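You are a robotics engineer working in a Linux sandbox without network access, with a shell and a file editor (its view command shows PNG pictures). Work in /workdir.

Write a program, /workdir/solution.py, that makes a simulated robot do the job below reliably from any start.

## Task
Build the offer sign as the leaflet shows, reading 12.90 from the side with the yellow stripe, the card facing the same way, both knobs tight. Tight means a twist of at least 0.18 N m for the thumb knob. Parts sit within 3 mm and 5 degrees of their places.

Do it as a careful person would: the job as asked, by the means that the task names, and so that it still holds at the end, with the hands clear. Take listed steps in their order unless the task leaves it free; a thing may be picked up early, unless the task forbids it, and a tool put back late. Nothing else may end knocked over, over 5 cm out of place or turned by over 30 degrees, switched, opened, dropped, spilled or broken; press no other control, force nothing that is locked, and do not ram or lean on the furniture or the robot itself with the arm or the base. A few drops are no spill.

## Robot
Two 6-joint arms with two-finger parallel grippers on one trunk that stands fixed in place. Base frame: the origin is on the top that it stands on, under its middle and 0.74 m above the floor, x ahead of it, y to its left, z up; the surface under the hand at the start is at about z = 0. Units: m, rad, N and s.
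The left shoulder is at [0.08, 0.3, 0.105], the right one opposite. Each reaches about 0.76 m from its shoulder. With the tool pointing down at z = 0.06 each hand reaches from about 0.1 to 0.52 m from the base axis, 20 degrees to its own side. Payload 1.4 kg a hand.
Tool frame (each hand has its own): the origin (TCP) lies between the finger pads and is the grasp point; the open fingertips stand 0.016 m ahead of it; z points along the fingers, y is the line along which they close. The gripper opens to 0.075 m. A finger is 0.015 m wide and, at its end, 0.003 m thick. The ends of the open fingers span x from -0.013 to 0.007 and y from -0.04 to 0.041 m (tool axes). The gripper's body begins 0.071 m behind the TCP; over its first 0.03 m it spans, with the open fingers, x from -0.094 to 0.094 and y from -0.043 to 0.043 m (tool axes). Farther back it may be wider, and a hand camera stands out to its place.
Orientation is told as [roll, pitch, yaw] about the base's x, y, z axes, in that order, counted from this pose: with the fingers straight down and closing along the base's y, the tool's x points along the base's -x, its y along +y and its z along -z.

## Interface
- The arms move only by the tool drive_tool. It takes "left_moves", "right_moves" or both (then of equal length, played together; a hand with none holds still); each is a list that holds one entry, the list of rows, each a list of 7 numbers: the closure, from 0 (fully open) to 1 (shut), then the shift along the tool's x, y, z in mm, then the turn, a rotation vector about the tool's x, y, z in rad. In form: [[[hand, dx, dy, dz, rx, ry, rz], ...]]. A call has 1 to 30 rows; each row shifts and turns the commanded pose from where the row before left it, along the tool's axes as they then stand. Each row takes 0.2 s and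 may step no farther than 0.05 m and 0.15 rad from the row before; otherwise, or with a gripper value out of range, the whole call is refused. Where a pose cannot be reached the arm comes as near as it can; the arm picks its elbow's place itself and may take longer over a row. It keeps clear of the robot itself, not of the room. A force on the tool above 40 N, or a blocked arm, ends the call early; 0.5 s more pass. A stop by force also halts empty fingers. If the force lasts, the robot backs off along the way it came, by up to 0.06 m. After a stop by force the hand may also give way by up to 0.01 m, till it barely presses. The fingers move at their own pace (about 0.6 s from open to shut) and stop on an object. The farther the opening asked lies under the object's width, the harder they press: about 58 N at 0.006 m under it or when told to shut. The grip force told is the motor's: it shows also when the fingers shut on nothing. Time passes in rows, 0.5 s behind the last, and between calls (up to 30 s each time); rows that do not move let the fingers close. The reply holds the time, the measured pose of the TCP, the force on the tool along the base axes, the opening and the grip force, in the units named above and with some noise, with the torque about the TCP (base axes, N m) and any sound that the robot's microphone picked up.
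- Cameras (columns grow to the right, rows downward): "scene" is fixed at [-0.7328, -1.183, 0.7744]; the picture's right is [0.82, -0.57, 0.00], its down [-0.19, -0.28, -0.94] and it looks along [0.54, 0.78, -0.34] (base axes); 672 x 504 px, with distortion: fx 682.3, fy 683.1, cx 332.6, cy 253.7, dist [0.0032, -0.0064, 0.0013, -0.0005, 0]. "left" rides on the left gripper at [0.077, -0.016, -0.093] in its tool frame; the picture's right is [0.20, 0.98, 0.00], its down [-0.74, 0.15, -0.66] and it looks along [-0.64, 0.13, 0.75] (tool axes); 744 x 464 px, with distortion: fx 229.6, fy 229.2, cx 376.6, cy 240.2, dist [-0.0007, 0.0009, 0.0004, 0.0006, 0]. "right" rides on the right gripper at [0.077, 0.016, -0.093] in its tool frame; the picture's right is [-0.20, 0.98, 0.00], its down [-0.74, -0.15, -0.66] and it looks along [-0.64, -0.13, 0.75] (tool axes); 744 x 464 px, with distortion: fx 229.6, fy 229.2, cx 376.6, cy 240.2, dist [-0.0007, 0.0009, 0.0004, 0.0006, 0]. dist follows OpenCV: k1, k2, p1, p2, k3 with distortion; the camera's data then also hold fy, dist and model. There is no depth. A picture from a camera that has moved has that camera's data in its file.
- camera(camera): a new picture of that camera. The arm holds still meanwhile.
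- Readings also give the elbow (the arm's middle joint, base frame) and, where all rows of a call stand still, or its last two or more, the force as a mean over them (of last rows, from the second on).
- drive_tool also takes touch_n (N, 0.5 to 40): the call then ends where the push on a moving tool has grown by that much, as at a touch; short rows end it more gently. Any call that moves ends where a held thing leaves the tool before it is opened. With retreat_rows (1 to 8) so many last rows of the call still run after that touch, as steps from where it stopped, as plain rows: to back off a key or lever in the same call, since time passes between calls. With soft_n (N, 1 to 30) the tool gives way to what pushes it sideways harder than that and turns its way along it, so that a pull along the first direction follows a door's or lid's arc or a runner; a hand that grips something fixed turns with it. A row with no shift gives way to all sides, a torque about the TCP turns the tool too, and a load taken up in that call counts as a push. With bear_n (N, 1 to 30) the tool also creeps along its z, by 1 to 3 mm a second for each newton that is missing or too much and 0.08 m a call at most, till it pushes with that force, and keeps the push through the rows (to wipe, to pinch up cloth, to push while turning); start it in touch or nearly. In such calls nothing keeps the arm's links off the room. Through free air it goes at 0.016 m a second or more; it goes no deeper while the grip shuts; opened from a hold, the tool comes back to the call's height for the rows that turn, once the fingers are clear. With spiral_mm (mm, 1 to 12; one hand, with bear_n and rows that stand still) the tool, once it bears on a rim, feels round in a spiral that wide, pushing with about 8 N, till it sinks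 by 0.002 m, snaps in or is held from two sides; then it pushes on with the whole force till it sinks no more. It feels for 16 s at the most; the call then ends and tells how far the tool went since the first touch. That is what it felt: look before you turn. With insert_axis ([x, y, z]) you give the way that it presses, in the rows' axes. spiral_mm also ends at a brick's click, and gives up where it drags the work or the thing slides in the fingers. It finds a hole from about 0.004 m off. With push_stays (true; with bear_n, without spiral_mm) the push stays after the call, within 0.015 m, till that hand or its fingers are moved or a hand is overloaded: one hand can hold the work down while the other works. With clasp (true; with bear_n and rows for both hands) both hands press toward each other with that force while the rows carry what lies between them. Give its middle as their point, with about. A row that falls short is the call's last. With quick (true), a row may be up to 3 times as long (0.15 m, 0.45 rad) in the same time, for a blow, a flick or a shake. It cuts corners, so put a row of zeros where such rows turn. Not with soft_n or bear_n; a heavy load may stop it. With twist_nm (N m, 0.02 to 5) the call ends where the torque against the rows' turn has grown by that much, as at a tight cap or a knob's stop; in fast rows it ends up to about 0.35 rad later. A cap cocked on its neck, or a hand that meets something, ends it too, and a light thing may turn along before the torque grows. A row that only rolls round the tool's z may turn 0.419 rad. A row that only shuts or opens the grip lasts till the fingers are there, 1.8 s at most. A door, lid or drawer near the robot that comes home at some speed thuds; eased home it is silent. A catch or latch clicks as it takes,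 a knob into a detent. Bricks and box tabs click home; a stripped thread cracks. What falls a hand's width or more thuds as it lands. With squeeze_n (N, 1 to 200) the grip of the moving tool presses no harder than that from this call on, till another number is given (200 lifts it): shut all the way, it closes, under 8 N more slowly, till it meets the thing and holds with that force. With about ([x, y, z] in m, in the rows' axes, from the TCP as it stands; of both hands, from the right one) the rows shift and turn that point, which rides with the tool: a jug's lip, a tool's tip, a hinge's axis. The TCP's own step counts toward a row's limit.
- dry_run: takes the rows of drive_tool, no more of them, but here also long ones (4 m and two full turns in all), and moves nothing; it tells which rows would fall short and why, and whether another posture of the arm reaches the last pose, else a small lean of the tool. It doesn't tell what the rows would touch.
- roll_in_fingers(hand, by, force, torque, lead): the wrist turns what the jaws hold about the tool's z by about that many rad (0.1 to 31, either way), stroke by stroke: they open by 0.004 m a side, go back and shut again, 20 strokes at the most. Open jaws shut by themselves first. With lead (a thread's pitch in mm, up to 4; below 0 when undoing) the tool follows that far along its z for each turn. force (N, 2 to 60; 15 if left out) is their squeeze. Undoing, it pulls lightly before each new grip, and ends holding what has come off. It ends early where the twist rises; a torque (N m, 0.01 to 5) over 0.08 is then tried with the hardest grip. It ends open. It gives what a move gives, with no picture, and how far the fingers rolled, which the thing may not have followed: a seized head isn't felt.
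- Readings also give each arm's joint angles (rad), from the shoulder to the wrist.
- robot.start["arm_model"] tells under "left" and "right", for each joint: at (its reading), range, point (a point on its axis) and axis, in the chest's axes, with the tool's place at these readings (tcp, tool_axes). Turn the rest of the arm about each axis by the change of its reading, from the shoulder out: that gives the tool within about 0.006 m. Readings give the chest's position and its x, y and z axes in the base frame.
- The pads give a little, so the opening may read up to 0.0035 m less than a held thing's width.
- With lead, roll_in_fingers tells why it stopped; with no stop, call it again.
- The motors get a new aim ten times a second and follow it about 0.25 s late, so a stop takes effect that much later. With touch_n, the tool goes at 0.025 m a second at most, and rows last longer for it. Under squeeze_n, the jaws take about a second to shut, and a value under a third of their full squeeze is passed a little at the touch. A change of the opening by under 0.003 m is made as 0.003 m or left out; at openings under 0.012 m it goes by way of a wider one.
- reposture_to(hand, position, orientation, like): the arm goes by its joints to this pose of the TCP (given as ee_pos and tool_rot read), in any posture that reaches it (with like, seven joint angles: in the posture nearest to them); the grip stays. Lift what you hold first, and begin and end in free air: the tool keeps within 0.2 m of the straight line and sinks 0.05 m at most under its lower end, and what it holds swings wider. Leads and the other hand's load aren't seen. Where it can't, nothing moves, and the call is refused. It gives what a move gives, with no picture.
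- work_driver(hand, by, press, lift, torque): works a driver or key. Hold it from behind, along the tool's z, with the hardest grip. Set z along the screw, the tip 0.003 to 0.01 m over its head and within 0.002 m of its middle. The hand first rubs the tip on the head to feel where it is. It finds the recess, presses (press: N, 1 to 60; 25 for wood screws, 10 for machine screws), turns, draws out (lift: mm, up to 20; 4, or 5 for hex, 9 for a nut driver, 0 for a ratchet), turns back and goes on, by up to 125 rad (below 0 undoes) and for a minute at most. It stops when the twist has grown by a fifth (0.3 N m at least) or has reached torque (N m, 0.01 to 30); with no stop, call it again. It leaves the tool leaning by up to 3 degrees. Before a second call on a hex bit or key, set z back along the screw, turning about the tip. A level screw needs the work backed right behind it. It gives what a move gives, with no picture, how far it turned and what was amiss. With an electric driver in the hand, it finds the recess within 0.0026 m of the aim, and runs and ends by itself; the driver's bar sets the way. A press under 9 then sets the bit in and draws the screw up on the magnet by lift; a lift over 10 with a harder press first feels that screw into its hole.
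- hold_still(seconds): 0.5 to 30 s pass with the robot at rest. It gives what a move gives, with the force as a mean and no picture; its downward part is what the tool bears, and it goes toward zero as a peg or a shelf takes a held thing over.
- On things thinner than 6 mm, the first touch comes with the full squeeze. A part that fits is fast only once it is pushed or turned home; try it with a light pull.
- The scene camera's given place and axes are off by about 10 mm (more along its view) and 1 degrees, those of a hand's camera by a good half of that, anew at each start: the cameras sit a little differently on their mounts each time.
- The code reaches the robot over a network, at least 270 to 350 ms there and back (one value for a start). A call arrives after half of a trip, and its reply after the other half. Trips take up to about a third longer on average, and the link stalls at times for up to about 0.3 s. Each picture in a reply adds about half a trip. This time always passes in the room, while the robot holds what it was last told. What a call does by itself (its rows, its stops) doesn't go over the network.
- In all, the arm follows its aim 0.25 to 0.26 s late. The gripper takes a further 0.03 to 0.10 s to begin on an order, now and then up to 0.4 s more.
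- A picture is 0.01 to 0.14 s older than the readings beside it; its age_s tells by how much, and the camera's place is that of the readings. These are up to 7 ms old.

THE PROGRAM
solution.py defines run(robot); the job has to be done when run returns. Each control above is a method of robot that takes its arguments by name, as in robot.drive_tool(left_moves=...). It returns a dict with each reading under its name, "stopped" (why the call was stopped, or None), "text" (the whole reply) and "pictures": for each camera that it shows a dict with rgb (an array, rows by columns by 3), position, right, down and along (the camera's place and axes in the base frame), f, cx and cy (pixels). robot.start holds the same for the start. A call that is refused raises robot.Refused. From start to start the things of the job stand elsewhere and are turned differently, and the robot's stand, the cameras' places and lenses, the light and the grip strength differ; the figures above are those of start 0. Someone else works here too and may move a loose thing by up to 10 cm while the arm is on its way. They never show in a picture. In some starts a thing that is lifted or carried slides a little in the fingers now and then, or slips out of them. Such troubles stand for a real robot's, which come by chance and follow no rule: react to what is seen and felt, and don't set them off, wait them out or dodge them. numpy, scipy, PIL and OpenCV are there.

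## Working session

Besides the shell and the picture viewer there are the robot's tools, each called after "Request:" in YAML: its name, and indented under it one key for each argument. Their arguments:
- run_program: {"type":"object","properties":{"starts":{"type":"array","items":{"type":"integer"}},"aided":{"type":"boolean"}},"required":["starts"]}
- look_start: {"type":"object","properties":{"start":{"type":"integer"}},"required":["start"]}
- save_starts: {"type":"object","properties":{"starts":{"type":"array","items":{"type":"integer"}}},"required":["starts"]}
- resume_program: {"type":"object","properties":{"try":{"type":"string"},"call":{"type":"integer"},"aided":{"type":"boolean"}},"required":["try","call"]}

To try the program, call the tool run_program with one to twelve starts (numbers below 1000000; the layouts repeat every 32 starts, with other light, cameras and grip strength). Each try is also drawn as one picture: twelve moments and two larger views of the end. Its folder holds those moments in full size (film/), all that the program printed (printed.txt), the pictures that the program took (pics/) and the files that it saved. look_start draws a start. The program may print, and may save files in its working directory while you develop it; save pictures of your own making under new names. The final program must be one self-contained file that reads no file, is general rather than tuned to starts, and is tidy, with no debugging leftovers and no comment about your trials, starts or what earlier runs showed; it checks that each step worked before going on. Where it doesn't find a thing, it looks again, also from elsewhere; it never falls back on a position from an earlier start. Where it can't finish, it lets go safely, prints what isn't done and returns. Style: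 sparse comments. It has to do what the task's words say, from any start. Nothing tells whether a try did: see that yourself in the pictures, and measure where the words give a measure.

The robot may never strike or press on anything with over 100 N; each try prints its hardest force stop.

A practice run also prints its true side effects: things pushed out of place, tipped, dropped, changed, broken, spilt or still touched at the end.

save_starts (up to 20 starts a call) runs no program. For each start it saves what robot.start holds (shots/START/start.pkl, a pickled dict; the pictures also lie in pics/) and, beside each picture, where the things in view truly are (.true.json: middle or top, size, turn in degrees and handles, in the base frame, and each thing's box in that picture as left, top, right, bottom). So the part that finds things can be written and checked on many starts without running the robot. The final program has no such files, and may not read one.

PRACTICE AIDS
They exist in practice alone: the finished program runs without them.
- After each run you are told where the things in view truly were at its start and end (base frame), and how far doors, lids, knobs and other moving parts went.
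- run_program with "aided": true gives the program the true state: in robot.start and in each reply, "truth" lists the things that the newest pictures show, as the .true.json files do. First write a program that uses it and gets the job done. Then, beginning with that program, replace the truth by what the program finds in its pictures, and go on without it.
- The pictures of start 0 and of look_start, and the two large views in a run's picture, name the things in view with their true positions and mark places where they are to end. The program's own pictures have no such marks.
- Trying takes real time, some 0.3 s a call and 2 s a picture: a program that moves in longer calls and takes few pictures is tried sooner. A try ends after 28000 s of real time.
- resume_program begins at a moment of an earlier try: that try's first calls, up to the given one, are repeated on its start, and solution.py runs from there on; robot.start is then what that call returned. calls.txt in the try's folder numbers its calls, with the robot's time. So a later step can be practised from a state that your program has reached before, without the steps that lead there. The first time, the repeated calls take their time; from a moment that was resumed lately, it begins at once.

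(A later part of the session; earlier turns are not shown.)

```bash
cd /workdir && for s in 7 10 17; do echo "#### $s"; sed -n '/===== the knobs/,$p' runs/025_start$s/log.txt | cut -c1-170 | head -52; done
```

```text
#### 7
===== the knobs call 727 cpu 105 clock 1616.9
 727 plan [0.3447 1.     1.     0.    ] knob bel [-204.5, 78.0, 9.4] tilt [-1.4, 3.1] yaw 159.7 err [-0.5, -0.0, -0.6] -6.3 t0
 734 check [0.6 0.6 0.6] knob bel [-204.5, 78.0, 9.5] tilt [-1.4, 3.1] yaw 159.5 err [-0.5, -0.0, -0.5] -6.5 t0
 736 check [0.6098 0.475  0.6098] knob bel [-204.5, 78.0, 9.5] tilt [-1.5, 3.2] yaw 159.7 err [-0.5, -0.0, -0.5] -6.3 t0
 738 at 0.5577 knob bel [-204.5, 78.0, 9.5] tilt [-1.7, 3.3] yaw 159.8 err [-0.5, -0.0, -0.5] -6.2 t0
 742 gap 0.0267
 744 lifted 0.814 knob bel [-210.1, 79.9, 31.2] tilt [145.4, -51.4] yaw 159.8 err [-5.1, 2.9, -2.8] -6.2 t0
 746 watch 1.5985
 751 both [0.8    0.6667] knob bel [-95.3, -1.7, 204.1] tilt [-57.8, 34.7] yaw 149.9 err [0.7, -0.7, 1.1] -6.1 t10
 754 both [0.75   0.6667] knob bel [-98.7, -1.2, 201.6] tilt [-1.8, 2.1] yaw 150.0 err [0.3, -0.2, 0.6] -6.0 t6
 762 both [0.6471 0.7143] knob bel [-99.8, -0.1, 200.5] tilt [-6.7, -0.2] yaw 150.1 err [0.2, -0.1, 0.5] -5.9 t6
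 763 down 0.000 0.0051 knob bel [-99.1, -1.3, 194.1] tilt [15.1, -11.9] yaw 150.0 err [0.9, -1.3, 0.1] -6.0 t4
 764  wiggled 0.0041 knob bel [-101.5, 0.5, 193.1] tilt [8.7, -6.8] yaw 150.2 err [0.5, -0.5, 1.1] -6.8 t4
 765  wiggled 0.0015 knob bel [-100.5, 1.2, 190.5] tilt [9.7, -10.2] yaw 150.2 err [0.5, 0.2, 0.5] -7.8 t1
 769 both [0.6667 0.7647] knob bel [-99.5, -0.1, 190.9] tilt [-42.1, 24.1] yaw 150.1 err [0.5, -0.1, 0.9] -7.9 t0
 769 stroke left [-4.2    -6.5    -0.4794] knob bel [-99.5, -0.1, 190.9] tilt [-42.1, 24.1] yaw 150.1 err [0.5, -0.1, 0.9] -7.9 t0
 776 check [0.5974] knob bel [-99.8, 0.3, 190.1] tilt [3.5, 7.0] yaw -150.4 err [0.2, 0.3, 0.1] -38.4 t0
 778 check [0.5455] knob bel [-99.7, 0.3, 190.2] tilt [3.5, 7.0] yaw -150.4 err [0.3, 0.3, 0.2] -38.4 t0
 785 idle 0.055
 787 turn 0.0 0.6061 knob bel [-100.1, 0.4, 190.3] tilt [-5.2, -2.9] yaw -150.3 err [-0.1, 0.4, 0.3] -38.3 t0
 794 turn 0.4 0.5797 knob bel [-100.1, 0.4, 190.1] tilt [-10.7, -7.0] yaw -150.3 err [0.9, 0.4, 0.1] 2.7 t0
 799 turn 0.7 0.6212 knob bel [-99.8, 0.5, 189.6] tilt [-12.5, -10.0] yaw -150.3 err [0.2, 0.5, 0.6] 44.7 t0
 805 turn 1.1 0.5882 knob bel [-99.9, 0.2, 189.2] tilt [-13.5, -9.9] yaw -150.2 err [0.1, 0.2, 0.2] -4.2 t0
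 811 turn 1.5 0.6429 knob bel [-99.4, 0.7, 189.0] tilt [-15.1, -11.3] yaw -150.0 err [0.6, 0.7, -0.0] 37.0 t0
 817 turn 1.8 0.6912 knob bel [-98.8, 1.2, 188.9] tilt [-17.0, -10.8] yaw -150.0 err [1.2, 1.2, 0.9] -12.0 t0
 823 turn 2.2 0.7206 knob bel [-98.9, 1.7, 188.6] tilt [-18.1, -11.5] yaw -149.9 err [1.1, 1.7, 0.6] 28.1 t0
 830 turn 2.6 0.6857 knob bel [-98.1, 1.9, 188.4] tilt [-19.0, -12.0] yaw -150.0 err [1.9, 1.9, 1.4] -21.0 t0
 836 turn 2.9 0.7536 knob bel [-98.0, 2.1, 188.3] tilt [-19.6, -12.8] yaw -149.9 err [2.0, 2.1, 1.3] 20.1 t0
 841 turn 3.3 0.7286 knob bel [-98.1, 2.3, 188.1] tilt [-20.5, -13.0] yaw -149.8 err [1.9, 2.3, 1.1] -32.8 t0
 847 turn 3.7 0.7246 knob bel [-97.7, 2.2, 187.8] tilt [-21.3, -13.5] yaw -149.9 err [2.3, 2.2, 1.8] 8.1 t0
 852 turn 4.0 0.7286 knob bel [-97.6, 2.4, 187.4] tilt [-21.8, -14.3] yaw -149.9 err [2.4, 2.4, 1.4] -40.9 t0
 856 twist 0.075
 857 twist 0.045
 858 twist 0.005
 859 twist 0.015
 863 turn 4.4 0.7391 knob bel [-97.9, 2.6, 187.0] tilt [-22.4, -14.5] yaw -149.9 err [2.1, 2.6, 1.0] -0.9 t0
 866 twist 0.005
 867 twist 0.055
 868 twist 0.035
 869 twist 0.035
 873 turn 4.8 0.7143 knob bel [-97.6, 2.1, 186.7] tilt [-22.9, -15.0] yaw -150.0 err [2.4, 2.1, 1.7] 41.0 t0
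 877 twist 0.055
 878 twist 0.075
 879 twist 0.065
 880 twist 0.035
 884 turn 5.1 0.75 knob bel [-97.8, 2.6, 186.3] tilt [-23.4, -15.4] yaw -150.0 err [2.2, 2.6, 1.3] -8.0 t0
 888 twist 0.025
 889 twist 0.035
 890 twist 0.025
 891 twist 0.035
 895 turn 5.5 0.6857 knob bel [-97.8, 2.5, 186.0] tilt [-24.0, -15.3] yaw -150.1 err [2.2, 2.5, 1.0] 31.9 t0
 897 twist 0.025
#### 10
===== the knobs call 600 cpu 94 clock 1314.3
 600 plan [0.297 1.    1.    0.   ] knob bel [-385.2, 101.7, 9.7] tilt [2.4, -0.6] yaw 143.1 err [-1.2, 0.7, -0.3] -17.9 t0
 607 check [0.5 0.5] knob bel [-385.2, 101.7, 9.7] tilt [2.4, -0.6] yaw 143.1 err [-1.2, 0.7, -0.3] -17.9 t0
 609 check [0.5918 0.5918] knob bel [-385.2, 101.6, 9.7] tilt [2.4, -0.7] yaw 143.3 err [-1.2, 0.6, -0.3] -17.7 t0
 611 at 0.5932 knob bel [-385.2, 101.6, 9.7] tilt [2.3, -0.2] yaw 143.3 err [-1.2, 0.6, -0.3] -17.7 t0
 615 gap 0.0264
 617 lifted 0.8723 knob bel [-388.3, 106.4, 36.1] tilt [64.6, -122.3] yaw 143.3 err [-3.3, 6.4, -3.9] -17.7 t0
 619 watch 3.1728
 623 both [0.7188 0.8409] knob bel [-110.5, -6.1, 228.0] tilt [1.3, 8.4] yaw 60.3 err [5.5, 5.9, -4.0] -17.7 t8
 626 both [0.88   0.8298] knob bel [-100.5, 0.0, 195.4] tilt [13.9, 7.4] yaw 59.2 err [5.5, 5.0, -3.6] -17.8 t8
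 634 both [0.9375 0.8043] knob bel [-99.1, 1.0, 201.5] tilt [-0.7, -3.8] yaw 59.7 err [5.9, 5.0, -4.5] -18.3 t7
 642 both [0.697  0.8298] knob bel [-98.6, -0.2, 202.1] tilt [1.1, -1.7] yaw 59.3 err [6.4, 5.8, -3.9] -18.7 t7
 650 both [0.6875 0.8261] knob bel [-99.8, 0.3, 198.8] tilt [7.7, 11.9] yaw 60.5 err [6.2, 5.3, -4.2] -16.5 t8
 651 down 0.000 0.0027 knob bel [-99.5, 0.6, 191.7] tilt [-8.1, -4.6] yaw 60.2 err [6.5, 5.6, -3.3] -16.8 t6
 655 both [0.3043 0.1034] knob bel [-100.0, -0.0, 189.0] tilt [0.0, 0.0] yaw 60.0
 655 trouble: the knob is not where it was None knob bel [-100.0, -0.0, 189.0] tilt [0.0, 0.0] yaw 60.0
 655 trouble: the knob is not where it was None knob bel [-100.0, -0.0, 189.0] tilt [0.0, 0.0] yaw 60.0
 674 guess 0.238
 674 hit knob [0.141 0.095 0.01 ] 0.6064
 674 found None knob bel [-241.5, -110.4, 10.0] tilt [-0.2, 0.0] yaw -23.5
 674 plan [0.2799 1.     1.     0.    ] knob bel [-241.5, -110.4, 10.0] tilt [-0.2, 0.0] yaw -23.5
 679 check [0. 0.] knob bel [-241.5, -110.5, 10.0] tilt [-0.2, 0.0] yaw -23.5
 679 trouble: the knob is not where it was None knob bel [-241.5, -110.5, 10.0] tilt [-0.2, 0.0] yaw -23.5
 700 guess 0.2398
 700 hit knob [0.141 0.098 0.01 ] 0.5037
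 700 found None knob bel [-244.1, -110.7, 10.0] tilt [0.0, 0.2] yaw -116.6
 700 plan [0.2833 1.     1.     0.    ] knob bel [-244.1, -110.7, 10.0] tilt [0.0, 0.2] yaw -116.6
 705 check [0.7436 0.7436] knob bel [-244.9, -108.2, 9.7] tilt [0.1, 0.1] yaw -116.6
 707 check [0.6458 0.6458] knob bel [-248.5, -102.6, 9.8] tilt [-0.4, 0.2] yaw -121.8
 709 at 0.2833 knob bel [-248.6, -102.6, 9.8] tilt [-0.4, 0.2] yaw -121.8
 710 gap 0.0241
 712 lifted 0.5238 knob bel [-249.9, -103.2, 35.9] tilt [16.8, 9.3] yaw -121.4 err [-5.9, 8.8, -0.1] 2.6 t170
 714 watch 3.0718
 718 both [0.5333 0.5714] knob bel [-99.9, -2.2, 229.2] tilt [29.7, -16.0] yaw -60.1 err [-9.9, 0.8, 1.2] 1.9 t170
 721 both [0.4    0.5952] knob bel [-100.5, -2.7, 198.3] tilt [7.2, 2.6] yaw -60.1 err [-10.5, 0.3, 1.3] 1.9 t171
 729 both [0.3333 0.6585] knob bel [-99.7, -0.2, 202.6] tilt [5.6, -4.8] yaw -60.1 err [-10.7, -0.2, 1.6] 1.9 t171
 730 down 0.000 0.0048 knob bel [-98.0, 0.5, 193.8] tilt [-21.6, -7.4] yaw -60.1 err [-11.0, 0.5, 0.8] 1.9 t173
 731  wiggled 0.0052 knob bel [-99.6, -1.4, 194.2] tilt [-10.1, 1.0] yaw -59.6 err [-10.6, -0.4, 1.2] 2.4 t172
 732  wiggled 0.0047 knob bel [-98.7, -0.8, 193.7] tilt [-8.2, -1.9] yaw -60.1 err [-10.7, 0.2, 0.7] 1.9 t172
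 733  wiggled 0.0047 knob bel [-98.0, -0.2, 193.7] tilt [-15.5, -4.3] yaw -60.0 err [-11.0, 0.8, 1.7] 2.0 t171
 733 trouble: the knob does not go in None knob bel [-98.0, -0.2, 193.7] tilt [-15.5, -4.3] yaw -60.0 err [-11.0, 0.8, 1.7] 2.0 t171
 736 both [0.5667 0.6905] knob bel [-99.0, -1.2, 201.7] tilt [46.0, -15.6] yaw -60.3 err [-11.0, 0.8, 0.7] 1.7 t171
 739 watch 3.158
 743 both [0.6591 0.641 ] knob bel [-97.4, -2.8, 227.3] tilt [-11.2, -32.1] yaw -60.3 err [-8.4, 0.2, -0.7] 2.7 t173
 746 both [0.6571 0.4667] knob bel [-89.9, -0.8, 197.0] tilt [274.6, 16.2] yaw -61.3 err [1.1, 0.2, -1.0] 0.7 t171
 754 both [0.4255 0.3667] knob bel [-100.8, 0.8, 201.1] tilt [0.2, -1.4] yaw -60.0 err [2.2, 0.8, -0.9] 3.0 t171
 762 both [0.3617 0.5   ] knob bel [-99.3, -1.0, 200.8] tilt [0.0, 2.8] yaw -60.4 err [1.7, 1.0, -0.2] 2.6 t171
 767 both [0.383  0.4667] knob bel [-100.0, 1.0, 200.7] tilt [1.8, 0.7] yaw -60.1 err [2.0, -0.0, -1.3] 2.9 t171
 774 down 0.000 0.005 knob bel [-98.4, 1.9, 194.0] tilt [-15.7, -14.9] yaw -59.9 err [0.6, 1.9, -1.0] 3.1 t170
 775  wiggled 0.0047 knob bel [-99.0, -1.2, 193.7] tilt [-10.8, -4.2] yaw -60.1 err [1.0, 0.8, -0.3] 2.9 t170
 776  wiggled 0.0045 knob bel [-99.8, 1.1, 193.5] tilt [-14.0, -6.0] yaw -59.3 err [2.2, 1.1, -0.5] 2.7 t170
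 777  wiggled 0.0047 knob bel [-99.2, 0.3, 193.7] tilt [-11.9, 0.4] yaw -59.8 err [1.8, 1.3, -0.3] 3.2 t170
#### 17
===== the knobs call 619 cpu 98 clock 1304.2
 619 plan [0.33 1.   1.   0.  ] knob bel [-394.5, 140.6, 9.6] tilt [1.8, -0.8] yaw -29.7 err [-0.5, 0.6, -0.4] 40.3 t0
 625 check [0.5385 0.5385] knob bel [-394.5, 140.6, 9.6] tilt [1.8, -0.8] yaw -29.7 err [-0.5, 0.6, -0.4] 40.3 t0
 627 check [0.5208 0.5208] knob bel [-394.5, 140.6, 9.6] tilt [1.8, -0.8] yaw -29.7 err [-0.5, 0.6, -0.4] 40.3 t0
 629 at 0.6 knob bel [-394.5, 140.5, 9.6] tilt [1.6, -0.6] yaw -29.7 err [-0.5, 0.5, -0.4] 40.3 t0
 630 gap 0.0265
 632 lifted 0.7021 knob bel [-393.2, 139.2, 39.4] tilt [7.1, 29.2] yaw -30.0 err [-0.2, -1.8, 0.4] 40.0 t0
 634 watch 3.1668
 638 both [0.6667 0.7818] knob bel [-95.3, 6.1, 221.9] tilt [-132.1, -89.8] yaw -89.4 err [4.7, 4.1, -1.1] 40.6 t1
 641 both [0.7    0.8511] knob bel [-98.3, 1.0, 199.4] tilt [7.5, 5.1] yaw -89.9 err [6.7, 5.0, -4.6] 40.1 t8
 649 both [0.3095 0.8   ] knob bel [-102.9, -1.2, 199.4] tilt [7.5, 7.4] yaw -90.0 err [7.1, 4.8, -4.6] 40.0 t8
 657 both [0.6512 0.8085] knob bel [-101.0, -1.2, 200.9] tilt [-5.3, -0.4] yaw -89.8 err [6.0, 4.8, -4.1] 40.2 t7
 665 both [0.7674 0.8085] knob bel [-101.4, -0.1, 194.9] tilt [26.3, 13.3] yaw -90.8 err [5.6, 4.9, -4.1] 39.2 t8
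 671 down 0.000 0.0014 knob bel [-99.4, -0.3, 190.4] tilt [-13.4, -6.6] yaw -90.2 err [6.6, 4.7, -4.6] 38.8 t6
 675 both [0.1    0.1429] knob bel [-100.0, -0.0, 189.0] tilt [0.0, 0.0] yaw -90.0
 675 trouble: the knob is not where it was None knob bel [-100.0, -0.0, 189.0] tilt [0.0, 0.0] yaw -90.0
 675 trouble: the knob is not where it was None knob bel [-100.0, -0.0, 189.0] tilt [0.0, 0.0] yaw -90.0
 693 guess 0.2449
 710 guess 0.2983
 730 guess 0.3085
 730 hit knob [0.065 0.153 0.01 ] 0.5311
 730 found None knob bel [-303.6, -183.2, 10.0] tilt [0.1, 0.0] yaw -12.2 err [-1.6, 1.8, -4.0] 0.8 t90
 730 plan [0.2865 1.     1.     0.    ] knob bel [-303.6, -183.2, 10.0] tilt [0.1, 0.0] yaw -12.2 err [-1.6, 1.8, -4.0] 0.8 t90
 735 check [0.3846 0.3846] knob bel [-303.6, -183.2, 10.0] tilt [0.1, 0.0] yaw -12.2 err [-1.6, 1.8, -4.0] 0.8 t90
 737 check [0.3696 0.3696] knob bel [-303.6, -183.2, 10.0] tilt [0.1, 0.0] yaw -12.2 err [-1.6, 1.8, -4.0] 0.8 t90
 740 at 0.2245 knob bel [-303.6, -183.2, 10.0] tilt [0.1, 0.0] yaw -12.2 err [-1.6, 1.8, -4.0] 0.8 t90
 747 gap 0.0
 749 trouble: the knob is not where it was None knob bel [-303.6, -183.2, 10.0] tilt [0.1, 0.0] yaw -12.2 err [-3.6, 1.8, -4.0] 0.8 t90
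 772 guess 0.3321
 772 hit knob [0.06  0.152 0.01 ] 0.4356
 772 found None knob bel [-300.8, -184.7, 10.1] tilt [0.1, 0.3] yaw 102.4 err [-0.8, 0.3, -3.9] 25.4 t90
 772 plan [0.2802 1.     1.     0.    ] knob bel [-300.8, -184.7, 10.1] tilt [0.1, 0.3] yaw 102.4 err [-0.8, 0.3, -3.9] 25.4 t90
 776 check [0.4359 0.4359] knob bel [-300.8, -184.8, 10.1] tilt [0.1, 0.3] yaw 102.4 err [-0.8, 0.2, -3.9] 25.4 t90
 778 check [0.2553 0.2553] knob bel [-300.8, -184.8, 10.1] tilt [0.1, 0.3] yaw 102.4 err [-0.8, 0.2, -3.9] 25.4 t90
 781 at 0.2857 knob bel [-300.8, -184.8, 10.1] tilt [0.1, 0.3] yaw 102.4 err [-0.8, 0.2, -3.9] 25.4 t90
 788 gap 0.0
 790 trouble: the knob is not where it was None knob bel [-300.8, -184.8, 10.1] tilt [0.1, 0.3] yaw 102.4 err [-0.8, 0.2, -3.9] 25.4 t90
 809 guess 0.3504
 809 hit knob [0.061 0.152 0.01 ] 0.4625
 809 found None knob bel [-301.2, -184.7, 10.0] tilt [-0.0, -0.0] yaw 166.9 err [-1.2, 0.3, -4.0] -0.1 t90
 809 plan [0.2853 1.     1.     0.    ] knob bel [-301.2, -184.7, 10.0] tilt [-0.0, -0.0] yaw 166.9 err [-1.2, 0.3, -4.0] -0.1 t90
 814 check [0.4359 0.4359] knob bel [-301.2, -184.7, 10.0] tilt [-0.0, -0.0] yaw 166.9 err [-1.2, 0.3, -4.0] -0.1 t90
 816 check [0.3261 0.3261] knob bel [-301.2, -184.7, 10.0] tilt [-0.0, -0.0] yaw 166.9 err [-1.2, 0.3, -4.0] -0.1 t90
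 819 at 0.3469 knob bel [-301.2, -184.7, 10.0] tilt [-0.0, -0.0] yaw 166.9 err [-1.2, 0.3, -4.0] -0.1 t90
 826 gap 0.0
 828 trouble: the knob is not where it was None knob bel [-301.2, -184.7, 10.0] tilt [-0.0, -0.0] yaw 166.9 err [-1.2, 1.3, -4.0] 10.9 t90
 848 guess 0.2442
 848 hit knob [0.06  0.151 0.01 ] 0.4016
 848 found None knob bel [-300.1, -185.7, 10.0] tilt [0.0, 0.0] yaw -129.0 err [-0.1, 0.3, -4.0] -15.0 t90
 848 plan [0.2858 1.     1.     0.    ] knob bel [-300.1, -185.7, 10.0] tilt [0.0, 0.0] yaw -129.0 err [-0.1, 0.3, -4.0] -15.0 t90
 853 check [0.5385 0.5385] knob bel [-300.1, -185.7, 10.0] tilt [0.0, 0.0] yaw -129.0 err [-0.1, 0.3, -4.0] -15.0 t90
 855 check [0.4255 0.4255] knob bel [-300.1, -185.7, 10.0] tilt [0.0, 0.0] yaw -129.0 err [-0.1, 0.3, -4.0] -15.0 t90
```

```bash
cd /workdir && cat src/d_picture.py src/e_belief.py src/f_track.py
```

```text
# ---------------------------------------------------------------- pictures

class Picture:
    """One picture of a hand's camera, with the arm's state when it was taken."""

    def __init__(self, arm, arms, shot):
        self.arm, self.q, self.way, self.gap = arm, arm.q.copy(), arm.way.copy(), arm.gap
        self.rgb = np.asarray(shot["rgb"])
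        self.focal = np.array([shot["f"], shot.get("fy", shot["f"])])
        self.centre = np.array([shot["cx"], shot["cy"]])
        self.dist = shot.get("dist", [0] * 5)
        balls = [np.column_stack(other.balls(other.q, other.gap)) for other in arms]
        self.balls = np.vstack([b[-LIMB_BALLS:] if other is arm else b for b, other in zip(balls, arms)])
        self.last = np.array(self.rgb.shape[1::-1]) - 1

    def tool(self):
        return self.arm.tool(self.q, self.way)

    def pose(self):
        return self.tool() @ self.arm.lens()

    def pixels(self, seen):
        """Where points, given in the camera's axes, show; those behind it fall far outside."""
        ahead = np.maximum(seen[..., 2], 1e-3)
        x, y = np.clip(seen[..., 0] / ahead, -4, 4), np.clip(seen[..., 1] / ahead, -4, 4)
        k1, k2, p1, p2 = self.dist[:4]
        r2 = np.minimum(x * x + y * y, 5)
        swell = 1 + k1 * r2 + k2 * r2 * r2
        u = x * swell + 2 * p1 * x * y + p2 * (r2 + 2 * x * x)
        v = y * swell + 2 * p2 * x * y + p1 * (r2 + 2 * y * y)
        return np.stack([np.where(seen[..., 2] > 0.01, u, 9), v], -1) * self.focal + self.centre

    def lookup(self, image, u):
        whole = np.clip(u + 0.5, 0, self.last).astype(int)
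        return image[whole[..., 1], whole[..., 0]]

    def sample(self, u):
        return cv2.remap(self.rgb.astype(np.float32), u.astype(np.float32), None, cv2.INTER_LINEAR)

    def free_of_hand(self, gap):
        """1 where the camera sees past its own hand, 0 there and along the picture's border."""
        free = np.zeros(self.rgb.shape[:2], np.uint8)
        free[3:-3, 3:-3] = 1
        levels = [0.016, -0.012, -0.042, -0.053, -0.072]
        pieces = [[(x, k * (gap / 2 + t), z) for z in pair for x in (finger_back(z), 0.007)
                   for t in (0, finger_thickness(z) + 0.001)]
                  for pair in zip(levels, levels[1:]) for k in (-1, 1)]
        pieces.append(grid([-0.07, 0.008], [-0.046, 0.046], [-0.069, -0.125]))
        pieces.append(grid([-0.03, 0.008], self.arm.side * (gap / 2 + np.array([-0.036, 0.026])), [-0.0625, -0.072]))
        for piece in pieces:
            outline = self.pixels(apply(inv(self.arm.lens()), piece))
            cv2.fillConvexPoly(free, cv2.convexHull(np.round(outline).astype(np.int32)), 0)
        return cv2.erode(free, np.ones((7, 7), np.uint8))

    @cached_property
    def free(self):
        return self.free_of_hand(self.gap)

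    def on_plane(self, u, height):
        """Where the rays through pixels meet a level plane; NaN where they run upward."""
        camera = self.pose()
        rays = np.c_[(u - self.centre) / self.focal, np.ones(len(u))] @ axes(camera).T
        return pos(camera) + rays * (height - camera[2, 3]) / np.where(rays[:, 2:] < -0.02, rays[:, 2:], np.nan)

    def balanced(self):
        """The picture in multiples of the table's colour."""
        u = grid(range(8, self.last[0], 12), range(8, self.last[1], 12))
        free = self.lookup(self.free, u) > 0
        near = free & (norm(self.on_plane(u, 0)[:, :2] - [0.2, self.pose()[1, 3]]) < 0.4)
        samples = self.lookup(self.rgb, u[near if near.sum() > 60 else free]).astype(float)
        grey = samples.std(1) < 0.2 * samples.mean(1)
        table = np.median(samples[grey] if grey.sum() > 20 else samples, 0)
        return ((self.rgb + 3.0) / (table + 3)).astype(np.float32)

    @cached_property
    def colours(self):
        """How much each pixel is of each colour, in 40ths. Dark and white only count against their surroundings."""
        r, g, b = cv2.split(cv2.GaussianBlur(self.balanced(), (0, 0), 0.6))
        light, rich = np.log((r + g + b) / 3), 1 - b / np.maximum(r, g)
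        hue = (g - b) / np.maximum(r - b, 0.02)
        vivid = ramp(rich, 0.22, 0.36)
        yellow = vivid * ramp(hue, 0.6, 0.7) * ramp(hue, 1.4, 1.1)
        red = vivid * ramp(hue, 0.33, 0.22)
        printed = vivid * cv2.morphologyEx(yellow, cv2.MORPH_CLOSE, np.ones((11, 11), np.uint8))
        maps = {DARK: (1 - vivid) * np.clip(-light / 0.35, -1.5, 2.5) - vivid,
                WHITE: (1 - vivid) * np.clip(light / 0.3 + np.minimum(rich, 0.15) / 0.12, -1.5, 3) - vivid,
                RED: red * (1 - printed),
                YELLOW: printed,
                GREEN: vivid * ramp(hue, 1.4, 2),
                WOOD: vivid * ramp(hue, 0.22, 0.33) * ramp(hue, 0.7, 0.6),
                METAL: (1 - vivid) * np.minimum(abs(light - cv2.blur(light, (41, 41))) / 0.15, 2)}
        return np.stack([np.round(40 * maps[colour]).astype(np.int8) for colour in sorted(maps)])

    def tint(self, colour, u):
        return self.lookup(self.colours[colour], u) * np.float32(1 / 40)

    @cached_property
    def window(self):
        """The part of the picture to aim things at."""
        return cv2.erode(self.free_of_hand(FULL_GAP), np.ones((25, 25), np.uint8))
# ---------------------------------------------------------------- what is where

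ON_TABLE = np.array([6, 6, 0.2, 2, 2, 80]) * 1e-3
FOUND = np.array([2, 2, 0.2, 2, 2, 50]) * 1e-3
STANDING = np.array([1.5, 1.5, 0.3, 10, 10, 20]) * 1e-3


class Thing:
    """A part with its pose: in the tool's frame while an arm holds it, else in the room's.

    slack spans the jumps that it may make unseen, by sliding in the fingers or by being pushed.
    """

    def __init__(self, name, shape, slots):
        self.name, self.shape, self.slots = name, shape, slots
        self.T, self.arm, self.slack = None, None, None

    def pose(self):
        return self.arm.tool() @ self.T if self.arm else self.T

    def scatter(self, spread, pivot=None):
        """The covariance of a shift, and of a turn about pivot, by so much."""
        moves = twists(np.eye(3), np.zeros(3) if pivot is None else pivot - pos(self.T)) * spread
        return moves @ moves.T

    def boxes(self, T=None):
        T = self.pose() if T is None else T
        return [(T @ frame(box[:3]), box[3:]) for box in self.shape.boxes]


class Belief:
    """One Kalman filter over both arms' calibration and the poses of all things."""

    def __init__(self):
        self.arms = [Arm("left", 0), Arm("right", CAL_MEAN.size)]
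        self.things = []
        self.cov = np.diag(np.tile(CAL_SPREAD.ravel(), 2) ** 2)

    def known(self):
        return [thing for thing in self.things if thing.T is not None]

    def add(self, name, shape):
        thing = Thing(name, shape, len(self.cov) + np.arange(6))
        self.things.append(thing)
        self.cov = np.pad(self.cov, (0, 6))
        return thing

    def put(self, thing, T, spread=ON_TABLE, arm=None, pivot=None):
        thing.T, thing.arm, thing.slack = T, arm, None
        self.cov[thing.slots] = self.cov[:, thing.slots] = 0
        self.loosen(thing, thing.scatter(spread, pivot))

    def loosen(self, thing, cov):
        self.cov[np.ix_(thing.slots, thing.slots)] += cov

    def pin(self, thing):
        """Take a thing's pose as exact, so that all else is counted from it."""
        self.correct(np.eye(len(self.cov))[thing.slots], 1e10 * np.eye(6), np.zeros(6))

    def wander(self, arm, q):
        """What the calibration does not explain fades as the arm moves on."""
        keep = 0.97 * np.exp(-abs(q - arm.seen_at).sum() / 0.6)
        slots = arm.slots[DRIFT]
        arm.cal[DRIFT] *= keep
        self.cov[slots] *= keep
        self.cov[:, slots] *= keep
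        self.cov[slots, slots] += (1 - keep ** 2) * CAL_SPREAD[DRIFT] ** 2
        arm.seen_at = q.copy()

    def tool_twists(self, arm, q, way):
        J = np.zeros((6, len(self.cov)))
        J[:, arm.slots[:MOUNT]] = arm.jacobian(q, way)[:, None] * arm.terms(q, way)
        J[:, arm.slots[MOUNT]] = twists(np.eye(3), pos(arm.mount()))
        return J

    def seen_from(self, picture, thing):
        """How the filter's state moves a thing against a picture's camera."""
        J = -self.tool_twists(picture.arm, picture.q, picture.way)
        J[:, picture.arm.slots[LENS]] = -twists(axes(picture.tool()), pos(picture.pose()))
        place = pos(thing.pose())
        if thing.arm:
            J += self.tool_twists(thing.arm, thing.arm.q, thing.arm.way)
        J[:, thing.slots] = twists(axes(thing.arm.tool()) if thing.arm else np.eye(3), place)
        return twists(np.eye(3), -place) @ J

    def shift(self, change):
        for arm in self.arms:
            arm.cal += change[arm.slots]
        for thing in self.known():
            thing.T = nudged(thing.T, change[thing.slots])

    def correct(self, J, information, pull):
        """Take in a measurement of J @ state, given as information and information @ value."""
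        cross = self.cov @ J.T
        gain = cross @ np.linalg.inv(np.eye(6) + information @ J @ cross)
        self.cov -= gain @ information @ cross.T
        self.cov = (self.cov + self.cov.T) / 2
        self.shift(gain @ pull)
# ---------------------------------------------------------------- matching shapes to pictures

def block(x, y, z):
    low, high = np.array([x, y, z], float).T
    return frame((low + high) / 2), (high - low) / 2


FIXTURES = [block((-0.052, 0.052), (-0.052, 0.052), (0, 0.1)), block((-0.25, 0.03), (-0.03, 0.03), (0.1, 0.8))]
for y in (0.3, -0.3):
    FIXTURES += [block((0.02, 0.1), (y - 0.04, y + 0.04), (0, 0.15)),
                 block((0.02, 0.097), (y - 0.102, y + 0.102), (0, 0.002))]


def behind(eye, points, boxes, pad):
    """Which points are hidden from the eye by boxes."""
    if not boxes:
        return np.zeros(len(points), bool)
    back, half = inv(np.array([T for T, _ in boxes])), np.array([h for _, h in boxes])[:, None] + pad
    start = apply(back, eye)[:, None]
    rays = apply(back, points) - start + 1e-12
    cuts = np.sort([(half - start) / rays, (-half - start) / rays], 0)
    return (np.maximum(cuts[0].max(-1), 0) < np.minimum(cuts[1].min(-1), 1)).any(0)


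def behind_balls(eye, points, balls):
    rays = points - eye
    along = np.clip((balls[:, :3] - eye) @ rays.T / norm(rays) ** 2, 0, 1)
    return (norm(along[..., None] * rays - (balls[:, None, :3] - eye)) < balls[:, 3:] + 0.003).any(0)


def in_sight(picture, points, boxes):
    camera = picture.pose()
    shown = picture.lookup(picture.free, picture.pixels(apply(inv(camera), points))) > 0
    shown[shown] = ~(behind(pos(camera), points[shown], boxes, 0.001)
                     | behind_balls(pos(camera), points[shown], picture.balls))
    return shown


def colour_match(picture, shape, poses, open_view):
    """For each pose: how well the shape's colour fills its outline and ends there, and how much of it shows."""
    M = inv(picture.pose()) @ poses
    eye = pos(inv(M))

    def facing(spots, first):
        return eye @ spots[:, first:first + 3].T - (spots[:, :3] * spots[:, first:first + 3]).sum(1)

    def sample(spots, weights, colour):
        u = picture.pixels(apply(M, spots[:, :3]))
        shown = weights * picture.lookup(open_view, u)
        share = shown.sum(1) / (weights.sum(1) + 1e-9)
        return picture.tint(colour, u), shown / (shown.sum(1, keepdims=True) + 1e-9), share

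    skin, halo = shape.skin, shape.halo
    inner, inner_weights, shown = sample(skin, np.maximum(facing(skin, 3), 0) * skin[:, 6], shape.colour)
    outer, outer_weights, around = sample(halo, (facing(halo, 3) * facing(halo, 6) < 0) * halo[:, 9], shape.colour)
    high, low = (inner * inner_weights).sum(1, keepdims=True), (outer * outer_weights).sum(1, keepdims=True)
    level, step = (high + low) / 2, np.maximum(high - low, 0.1) / 3
    fits = ((ramp(inner, level - step, level + step) * inner_weights).sum(1)
            - (ramp(outer, level - step, level + step) * outer_weights).sum(1)) * ramp(high - low, 0, 0.7)[:, 0]
    if shape.badge:
        colour, spots = shape.badge
        values, weights, share = sample(spots, np.ones_like(facing(spots, 3)), colour)
        share *= ramp(facing(spots, 3)[:, 0] / norm(eye), 0.1, 0.3) / 2
        fits += share * ((np.clip(values, 0, 1) * weights).sum(1) - fits)
    return fits, np.minimum(shown, 1.5 * around)


def climb(score, poses, step, rounds=(1, 0.6, 0.35, 0.2), keep=10):
    """Random search: the best poses are scattered again and again, by less each time."""
    for shrink in rounds:
        best = poses[np.argsort(-score(poses))[:keep]]
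        noise = shrink * RNG.normal(size=(24, len(best), 6)) @ step.T
        poses = np.concatenate([best, nudged(best, noise).reshape(-1, 4, 4)])
    scores = score(poses)
    return poses[scores.argmax()], scores.max()


def root(cov):
    values, vectors = np.linalg.eigh(cov)
    return vectors * np.sqrt(np.maximum(values, 1e-14))


Fit = namedtuple("Fit", "T information pull support")


class Outline:
    """Points along those edges of a shape that a picture should show."""

    def __init__(self, picture, shape, T, boxes):
        self.picture, self.camera = picture, picture.pose()
        edges, eye = shape.edges, apply(inv(T), pos(self.camera))
        a, b = edges[:, :3], edges[:, 3:6]
        view = unit(eye - (a + b) / 2)
        facing = np.array([(view * edges[:, 6:9]).sum(1), (view * edges[:, 9:12]).sum(1)])
        visible = np.where(edges[:, 12] > 0, facing.prod(0) < 0, facing.max(0) > 0.12)
        if shape.colour == DARK:
            visible &= np.maximum(apply(T, a)[:, 2], apply(T, b)[:, 2]) > 0.002
        span = norm(np.cross(view, b - a)) / norm(eye - (a + b) / 2) * picture.focal[0]
        counts = visible * np.clip(np.round(span / 4 + 0.2), 0, 30).astype(int)
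        self.edge = np.repeat(np.arange(len(edges)), counts)
        t = (np.arange(counts.sum()) - np.repeat(counts.cumsum() - counts, counts) + 0.5) / counts[self.edge]
        self.points, self.along = a[self.edge] + t[:, None] * (b - a)[self.edge], unit(b - a)[self.edge]
        total = len(t)
        own = [(T @ frame(box[:3]), box[3:]) for box in shape.boxes]
        places = apply(T, self.points)
        kept = in_sight(picture, places, boxes) & ~behind(pos(self.camera), places, own, -0.0004)
        self.points, self.along, self.edge = self.points[kept], self.along[kept], self.edge[kept]
        self.shown = kept.sum() / max(total, 1)

    def project(self, T):
        """Pixels, steps across the edges there, and by how many steps a nudge of T moves them."""
        M = inv(self.camera) @ T
        seen = apply(M, self.points)
        u = self.picture.pixels(seen)
        normals = unit(self.picture.pixels(seen + 1e-4 * self.along @ axes(M).T) - u) @ [[0, 1], [-1, 0]]
        scaled = normals * self.picture.focal / seen[:, 2:]
        pull = np.c_[scaled, -(scaled * seen[:, :2]).sum(1) / seen[:, 2]] @ axes(self.camera).T
        stride = np.maximum(0.0006 * self.picture.focal[0] / seen[:, 2:], 1)
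        return u, normals * stride, np.c_[pull, np.cross(self.points @ axes(T).T, pull)] / stride

    def contrast(self, u, normals, reach):
        """The strength of edges across each point, at offsets of half a step."""
        offsets = np.arange(-2 * reach - 2, 2 * reach + 3) / 2
        beside = np.vstack([u + side * normals @ [[0, -1], [1, 0]] for side in (-1, 0, 1)])
        where = beside[:, None] + offsets[:, None] * np.tile(normals, (3, 1))[:, None]
        lines = self.picture.sample(where).reshape(3, len(u), -1, 3).mean(0)
        return offsets[2:-2], norm(lines[:, 4:] - lines[:, :-4]) / np.sqrt(lines[:, 2:-2].mean(2) + 15)

    def nearest_edges(self, u, normals, reach):
        offsets, strength = self.contrast(u, normals, reach)
        left, middle, right = strength[:, :-2], strength[:, 1:-1], strength[:, 2:]
        merit = ((middle >= left) & (middle > right) & (middle > 0.9)) * np.minimum(middle, 5)
        rows, k = np.arange(len(u)), (merit * np.exp(-(offsets[1:-1] / reach) ** 2)).argmax(1)
        a, b, c = left[rows, k], middle[rows, k], right[rows, k]
        shift = np.clip(0.25 * (a - c) / np.minimum(a - 2 * b + c, -1e-6), -0.25, 0.25)
        return offsets[k + 1] + shift, np.minimum(merit[rows, k] / 3, 1)

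    def refine(self, T, prior, cov):
        """Fit the edges from T on. Gives the pose, what the edges tell about prior, and their support."""
        crowd = np.bincount(self.edge)[self.edge]
        precision = np.linalg.inv(cov + 1e-12 * np.eye(6))
        for reach in (3, 2, 2):
            u, normals, J = self.project(T)
            offsets, strength = self.nearest_edges(u, normals, reach)
            start, step = between(prior, T), np.zeros(6)
            for _ in range(4):
                misses = offsets - J @ step
                weights = strength / (1 + (misses / (0.3 * reach)) ** 2) ** 2 / (0.3 ** 2 + crowd * 0.15 ** 2)
                information, pull = J.T * weights @ J, J.T @ (weights * (offsets + J @ start))
                step = np.linalg.solve(information + precision, pull) - start
            T = nudged(T, step)
        ray = pos(T) - pos(self.camera)
        floor = block_diag(0.00012 ** 2 * np.eye(3) + 0.003 ** 2 * np.outer(ray, ray),
                           0.004 ** 2 * np.eye(3) - 0.0037 ** 2 * np.outer(unit(ray), unit(ray)))
        blur = np.linalg.inv(np.eye(6) + information @ floor)
        return Fit(T, blur @ information, blur @ pull, ((strength > 0) & (abs(misses) < 0.8)).mean())


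def edge_search(outlines, T, cov):
    """The pose within cov whose edges lie best on those of the outlines' pictures."""
    views = [outline.project(T) for outline in outlines]
    moves = np.vstack([J for _, _, J in views]) @ root(cov)
    spread = norm(moves).max()
    if spread < 0.8:
        return T
    reach = int(min(3 * spread + 2, 24))
    strength = np.vstack([outline.contrast(u, normals, reach)[1] for outline, (u, normals, _) in zip(outlines, views)])
    strength = np.minimum(strength / 4, 1) ** 0.7
    best, rows = np.zeros((1, 6)), np.arange(len(moves))
    for shrink in (1, 0.5, 0.25, 0.12):
        table = cv2.GaussianBlur(strength, (0, 0), 1 + 0.5 * spread * shrink, sigmaY=0.01)
        trials = best[RNG.integers(len(best), size=700)] + shrink * RNG.normal(size=(700, 6))
        trials[:len(best)] = best
        columns = np.clip(2 * (trials @ moves.T + reach) + 0.5, 0, 4 * reach).astype(int)
        best = trials[np.argsort(0.002 * norm(trials) ** 2 - table[rows, columns].mean(1))[:12]]
    return nudged(T, root(cov) @ best[0])
```

```bash
cd /workdir && cat src/g_sight.py; ls runs/025_start10 ; ls runs/025_start10/pics | grep png | tr '\n' ' ' | tail -c 2500; sed -n 612,620p runs/025_start10/calls.txt | cut -c1-150; cat tools/v.py
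```

```text
# ---------------------------------------------------------------- finding things

class Sight(Belief):
    """Finds things in pictures and feeds what it measures to the filter."""

    def boxes(self, skip=()):
        return FIXTURES + [box for thing in self.known() if thing not in skip for box in thing.boxes()]

    def open_view(self, picture, skip=()):
        """1 where neither the robot nor a known thing is in the picture."""
        view, back = picture.free.copy(), inv(picture.pose())
        for T, half in self.boxes(skip):
            corners = apply(back @ T, grid([-1, 1], [-1, 1], [-1, 1]) * (half + 0.001))
            if corners[:, 2].min() > 0.02:
                cv2.fillConvexPoly(view, cv2.convexHull(picture.pixels(corners).round().astype(np.int32)), 0)
        for centre, radius in zip(apply(back, picture.balls[:, :3]), picture.balls[:, 3]):
            if centre[2] > 0.06:
                size = radius * picture.focal[0] * norm(centre) / centre[2] ** 2
                cv2.circle(view, picture.pixels(centre).round().astype(int).tolist(), int(size) + 1, 0, -1)
        return view

    def fit(self, picture, thing, cov, tries=2):
        """The best fit of a thing within cov of where it is expected; None if it is hidden."""
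        prior, boxes = thing.pose(), self.boxes([thing])
        outline = Outline(picture, thing.shape, prior, boxes)
        if len(outline.points) < 10 or outline.shown < 0.2:
            return None
        fits, moves = [outline.refine(edge_search([outline], prior, cov), prior, cov)], outline.project(prior)[2]
        if norm(moves @ root(cov)).max() < 5 or thing.shape.colour == METAL:
            return fits[0]
        view, precision = self.open_view(picture, [thing]), np.linalg.inv(cov + 1e-12 * np.eye(6))
        near = np.linalg.inv(precision + moves.T @ moves / len(moves) / 2.5 ** 2)

        def score(poses):
            match, shown = colour_match(picture, thing.shape, poses, view)
            steps = between(prior, poses)
            return match * ramp(shown, 0, 0.4) - 0.004 * (steps @ precision * steps).sum(1)

        for _ in range(tries):
            scatter = RNG.normal(size=(600, 6)) * RNG.uniform(0, 1.3, (600, 1)) @ root(cov).T
            T = climb(score, nudged(prior, scatter), root(cov), (0.4, 0.25, 0.15, 0.1, 0.06))[0]
            outline = Outline(picture, thing.shape, T, boxes)
            if len(outline.points) >= 10 and outline.shown >= 0.2:
                fits.append(outline.refine(edge_search([outline], T, near), prior, cov))
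        return max(fits, key=lambda fit: fit.support)

    def track(self, picture, thing, need=0.55):
        """Measure a thing where it is expected. Gives the share of its edges found, None if it is hidden."""
        J = self.seen_from(picture, thing)
        cov = J @ self.cov @ J.T
        fit = self.fit(picture, thing, cov)
        if fit is None:
            return None
        surprise = fit.pull @ np.linalg.pinv(fit.information + fit.information @ cov @ fit.information, 1e-9) @ fit.pull
        support = fit.support * (surprise < 40)
        if thing.slack is not None and support < 0.7:
            jump = self.fit(picture, thing, cov + J[:, thing.slots] @ thing.slack @ J[:, thing.slots].T)
            if jump.support > max(fit.support + 0.15 * (support > 0), need + 0.07):
                self.loosen(thing, thing.slack)
                fit, support = jump, jump.support
        if support >= need:
            self.correct(J, fit.information, fit.pull)
        return support

    def take_in(self, picture, things=None):
        self.wander(picture.arm, picture.q)
        things = sorted(things or self.known(), key=lambda thing: thing.slack is not None)
        return {thing: self.track(picture, thing) for thing in things}

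    def learn_lens(self, picture):
        """Find where the camera sits from a picture of the open fingers against a blurred room."""
        arm, fingers = picture.arm, self.add("fingers", open_fingers(picture.arm.side))
        self.put(fingers, np.eye(4), np.zeros(6), arm)
        picture.free = np.ones_like(picture.free)
        guesses = np.outer(np.arange(-0.036, 0.05, 0.005), np.r_[arm.lens()[:3, 2], 0, 0, 0])

        def support(guess, need=np.inf):
            arm.cal[LENS] = guess
            return self.track(picture, fingers, need=need) or 0

        shares = np.convolve([support(guess) for guess in guesses], [0.5, 1, 0.5], "same")
        tries = itertools.product((0.85, 0.75, 0.65), range(4), guesses[np.argsort(-shares)[:3]])
        found = any(support(guess, need) >= need for need, _, guess in tries)
        self.things.remove(fingers)
        if not found:
            raise Failure(f"the {arm.name} camera does not show its fingers")

    def from_above(self, shape, pictures, views, height, centre, radius, cell):
        """The shape's colour on a level plane, as all pictures show it together."""
        steps = np.arange(-radius, radius, cell)
        points = np.stack(np.broadcast_arrays(centre[0] + steps[:, None], centre[1] + steps, height), -1)
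        total, weights = np.zeros((2, len(steps), len(steps)), np.float32)
        for picture, view in zip(pictures, views):
            seen = apply(inv(picture.pose()), points)
            u = picture.pixels(seen)
            weight = picture.lookup(view, u) / norm(seen) ** 3
            total += weight * picture.tint(shape.colour, u)
            weights += weight
        return points, total / (weights + 0.5), (weights > 0).astype(np.float32)

    def polish(self, shape, poses, pictures, views):
        """The pose near the given ones that the pictures' colours bear out best, and its score."""
        merit = [colour_match(picture, shape, poses, view)[1].mean()
                 / norm(pos(picture.pose()) - pos(poses).mean(0)) for picture, view in zip(pictures, views)]
        chosen = np.argsort(merit)[::-1][:5]

        def score(poses):
            fits, shown = np.moveaxis([colour_match(pictures[k], shape, poses, views[k]) for k in chosen], 1, 0)
            return (fits * shown).sum(0) / (shown.sum(0) + 0.15)

        step = np.diag([0.005, 0.005, 0, 0, 0, min(0.008 / shape.size.max(), 0.2)])
        return climb(score, poses, step, (1.5, 1, 0.5, 0.3), keep=6)

    def hunt(self, shape, pictures, allowed, centre, radius, turns=UPRIGHT, tries=6):
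        """Poses on the table at which the pictures show a shape, with their scores."""
        views, cell, seeds = [self.open_view(picture) for picture in pictures], 0.004, []
        for rest in shape.resting(turns):
            size = abs(axes(rest)) @ shape.size
            points, plan, covered = self.from_above(shape, pictures, views, 0.7 * size[2], centre, radius, cell)
            yaws = np.arange(0, np.pi, 0.09 if size.max() > 0.1 else 0.4)
            responses = np.array([footprint_response(plan, covered, size, yaw, cell) for yaw in yaws])
            best = responses.max(0) * allowed(points)
            peaks = np.argwhere((best > 0.1) & (best == cv2.dilate(best, np.ones((9, 9), np.uint8))))
            seeds += [(best[i, j], frame(points[i, j] * [1, 1, 0], rot(2, yaws[responses[:, i, j].argmax()])) @ rest)
                      for i, j in peaks]
        spins = rot(2, np.arange(0, 2 * np.pi, np.pi if shape.size.max() > 0.1 else np.pi / 8))
        return [self.polish(shape, frame(pos(seed), spins @ axes(seed)), pictures, views)
                for _, seed in sorted(seeds, key=lambda seed: -seed[0])[:tries]]

    def nearest_views(self, T, pictures, count):
        """The pictures that show a place from nearest."""
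        def merit(picture):
            return in_sight(picture, apply(T, 0.01 * np.eye(3)), FIXTURES).mean() / norm(pos(picture.pose()) - pos(T))
        return sorted(pictures, key=merit, reverse=True)[:count]

    def sharpen(self, shape, T, pictures):
        """The pose on the table near T at which the edges fit several pictures at once."""
        for spread in (0.007, 0.0025):
            outlines = [Outline(picture, shape, T, self.boxes()) for picture in self.nearest_views(T, pictures, 6)]
            outlines = [outline for outline in outlines if len(outline.points) >= 10]
            if outlines:
                T = edge_search(outlines, T, np.diag([spread, spread, 0, 0, 0, min(spread / shape.size.max(), 0.1)]) ** 2)
        return T

    def support(self, thing, T, pictures, spread=FOUND):
        """The share of a thing's edges that the pictures would show if it stood at T."""
        self.put(thing, T, spread)
        shares = [self.track(picture, thing, need=np.inf) for picture in self.nearest_views(T, pictures, 4)]
        thing.T = None
        return np.mean([share for share in shares if share is not None] or 0)

    def settle_on(self, thing, T, pictures, spread=FOUND):
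        self.put(thing, T, spread)
        for picture in self.nearest_views(T, pictures, 6):
            self.take_in(picture, [thing])

    def find_base(self, picture):
        """The base by its yellow stripe, in one picture of a camera whose place is only roughly known."""
        count, labels = cv2.connectedComponents(((picture.colours[YELLOW] > 20) * picture.free).astype(np.uint8))
        best = None, 0
        for label in range(1, count):
            spots = picture.on_plane(np.argwhere(labels == label)[:, ::-1], 0.015)[:, :2]
            if len(spots) < 80 or not np.isfinite(spots).all() or spots[:, 0].mean() > 0.47:
                continue
            middle = spots.mean(0)
            spread, directions = np.linalg.eigh(np.cov(spots.T))
            width, length = np.sqrt(12 * spread)
            if 0.09 < length < 0.15 and 0.01 < width < 0.026:
                yaws = np.arctan2(*directions[::-1, 1]) + np.array([0, np.pi])
                poses = frame(np.r_[middle, 0], rot(2, yaws)) @ frame((0, 0.035, 0.018))
                hit = climb(lambda T: np.prod(colour_match(picture, BASE, T, picture.free), 0), poses,
                            np.diag([0.005, 0.005, 0.008, 0.03, 0.03, 0.04]), (1, 1, 0.6, 0.35, 0.2))
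                if hit[1] > best[1] and abs(wrap(yaw_of(hit[0]) + QUARTER)) < 1.4:
                    best = hit
        return best


def footprint_response(plan, covered, size, yaw, cell):
    """How much a rectangle at each place of a plan stands out from the strip around it."""
    half = int(norm(size[:2]) / 2 / cell) + 5
    steps = np.arange(-half, half + 1) * cell
    local = abs(np.stack(np.broadcast_arrays(steps[:, None], steps), -1) @ rot(2, yaw)[:2, :2])
    outside = (local - size[:2] / 2).max(-1)
    means = []
    for region in (outside < 0, (outside > 0.004) & (outside < 0.014)):
        kernel = (region / region.sum()).astype(np.float32)
        share = cv2.filter2D(covered, -1, kernel)
        means.append(cv2.filter2D(plan, -1, kernel) / np.maximum(share, 0.05))
    return (means[0] - means[1]) * ramp(share, 0.2, 0.6)


class Calibration:
    """Sightings of the base, each fitted by itself, from which both arms are worked out at once."""

    def __init__(self, sight, base):
        self.sight, self.base, self.sightings = sight, base, []
        self.prior, self.moved = sight.cov.copy(), np.zeros(len(sight.cov))

    def add(self, picture):
        J = self.sight.seen_from(picture, self.base)
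        fits = [self.sight.fit(picture, self.base, J @ cov @ J.T, 3) for cov in (self.prior, self.sight.cov)]
        fit = max(filter(None, fits), key=lambda fit: fit.support, default=None)
        if fit is None or fit.support < 0.5:
            return False
        camera = twists(axes(picture.pose()), np.zeros(3))
        noise = np.linalg.inv(camera.T @ fit.information @ camera + 10 * np.eye(6))
        self.sightings.append((picture, inv(picture.pose()) @ fit.T, noise))
        return picture in self.solve()

    def solve(self):
        """Least squares, leaving out sightings that the others contradict. Gives the pictures kept."""
        kept, rounds = list(self.sightings), 0
        drift = np.concatenate([arm.slots[DRIFT] for arm in self.sight.arms])
        while rounds < 3:
            H = np.array([self.sight.seen_from(picture, self.base) for picture, _, _ in kept])
            cameras = [twists(axes(picture.pose()), np.zeros(3)) for picture, _, _ in kept]
            noises = [camera @ noise @ camera.T + J * self.prior[drift, drift] @ J.T
                      for camera, (_, _, noise), J in zip(cameras, kept, H[..., drift])]
            H[..., drift] = 0
            H = np.vstack(H)
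            misses = np.concatenate([between(self.base.T, picture.pose() @ T) for picture, T, _ in kept])
            precision = np.linalg.inv(H @ self.prior @ H.T + block_diag(*noises))
            pulls = precision @ (misses + H @ self.moved)
            self.sight.shift(self.prior @ H.T @ pulls - self.moved)
            self.moved, rounds = self.prior @ H.T @ pulls, rounds + 1
            oddness = [pulls[k] @ np.linalg.solve(precision[np.ix_(k, k)], pulls[k])
                       for k in np.arange(len(H)).reshape(-1, 6)]
            if rounds > 1 and max(oddness) > 35 and len(kept) > 1:
                del kept[np.argmax(oddness)]
                rounds = 1
        self.sight.cov = self.prior - self.prior @ H.T @ precision @ H @ self.prior
        return [picture for picture, _, _ in kept]
calls.txt
fail.pkl
film
film.png
log.txt
pics
printed.txt
s0.pkl
s1.pkl
s2.pkl
s3.pkl
s4.pkl
s5.pkl
s6.pkl
s7.pkl
solution.py
_left.png 319_right.png 321_left.png 322_right.png 329_left.png 330_right.png 335_left.png 336_right.png 340_left.png 341_right.png 356_left.png 357_right.png 363_right.png 365_right.png 367_right.png 374_right.png 379_left.png 380_right.png 382_left.png 383_right.png 386_left.png 387_right.png 395_left.png 396_right.png 402_right.png 404_right.png 406_right.png 410_right.png 416_left.png 417_right.png 419_left.png 420_right.png 427_left.png 428_right.png 436_right.png 438_right.png 440_right.png 444_right.png 450_left.png 451_right.png 453_left.png 454_right.png 462_left.png 463_right.png 469_left.png 470_right.png 477_right.png 480_right.png 482_right.png 485_right.png 489_right.png 494_right.png 498_right.png 500_right.png 503_right.png 506_right.png 512_left.png 513_right.png 515_left.png 516_right.png 522_left.png 523_right.png 531_left.png 532_right.png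 537_right.png 540_right.png 547_left.png 549_left.png 551_left.png 557_left.png 563_right.png 564_left.png 566_right.png 567_left.png 574_right.png 575_left.png 582_right.png 583_left.png 592_right.png 594_right.png 596_right.png 600_right.png 605_left.png 606_right.png 608_left.png 609_right.png 613_left.png 614_right.png 620_right.png 622_right.png 625_right.png 631_right.png 636_left.png 637_right.png 639_left.png 640_right.png 647_left.png 648_right.png 655_left.png 656_right.png 664_left.png 666_left.png 668_left.png 674_left.png 679_right.png 680_left.png 682_right.png 683_left.png 690_right.png 691_left.png 699_right.png 700_left.png 707_right.png 708_left.png 712_right.png 713_left.png 721_right.png 724_right.png 727_right.png 730_right.png 738_left.png 745_left.png 748_left.png 751_left.png 754_left.png 757_left.png 764_left.png 766_left.png 769_left.png 772_left.png 777_right.png 778_left.png 780_right.png 781_left.png 788_right.png 789_left.png 795_right.png 796_left.png 802_right.png 803_left.png 805_right.png 806_left.png 814_right.png 815_left.png 822_right.png 823_left.png 827_right.png 828_left.png 840_right.png 841_left.png 848_right.png 849_left.png 851_right.png 852_left.png 860_right.png 861_left.png 867_right.png 868_left.png 872_right.png 873_left.png 881_right.png 884_right.png 887_right.png 890_right.png 895_right.png 898_right.png 903_right.png 908_right.png 911_right.png 914_right.png 917_right.png 920_right.png 924_right.png 930_right.png 933_right.png 936_right.png 941_right.png 944_right.png 947_right.png 950_right.png 953_right.png 956_right.png 961_left.png 964_left.png 612 1341.0 s drive_tool
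613 1342.5 s drive_tool
614 1343.9 s drive_tool
615 1346.7 s drive_tool
616 1349.5 s drive_tool
617 1350.0 s camera
618 1351.5 s reposture_to
619 1356.3 s drive_tool
620 1357.8 s reposture_to
import cv2,sys,numpy as np
d=sys.argv[1];ims=[cv2.imread(f'/workdir/runs/{d}/pics/{n}.png')[::-1,::-1] for n in sys.argv[2:]]
while len(ims)%2: ims.append(ims[0]*0)
cv2.imwrite('/workdir/view/a.png',np.vstack([np.hstack(ims[k:k+2]) for k in range(0,len(ims),2)]))
```

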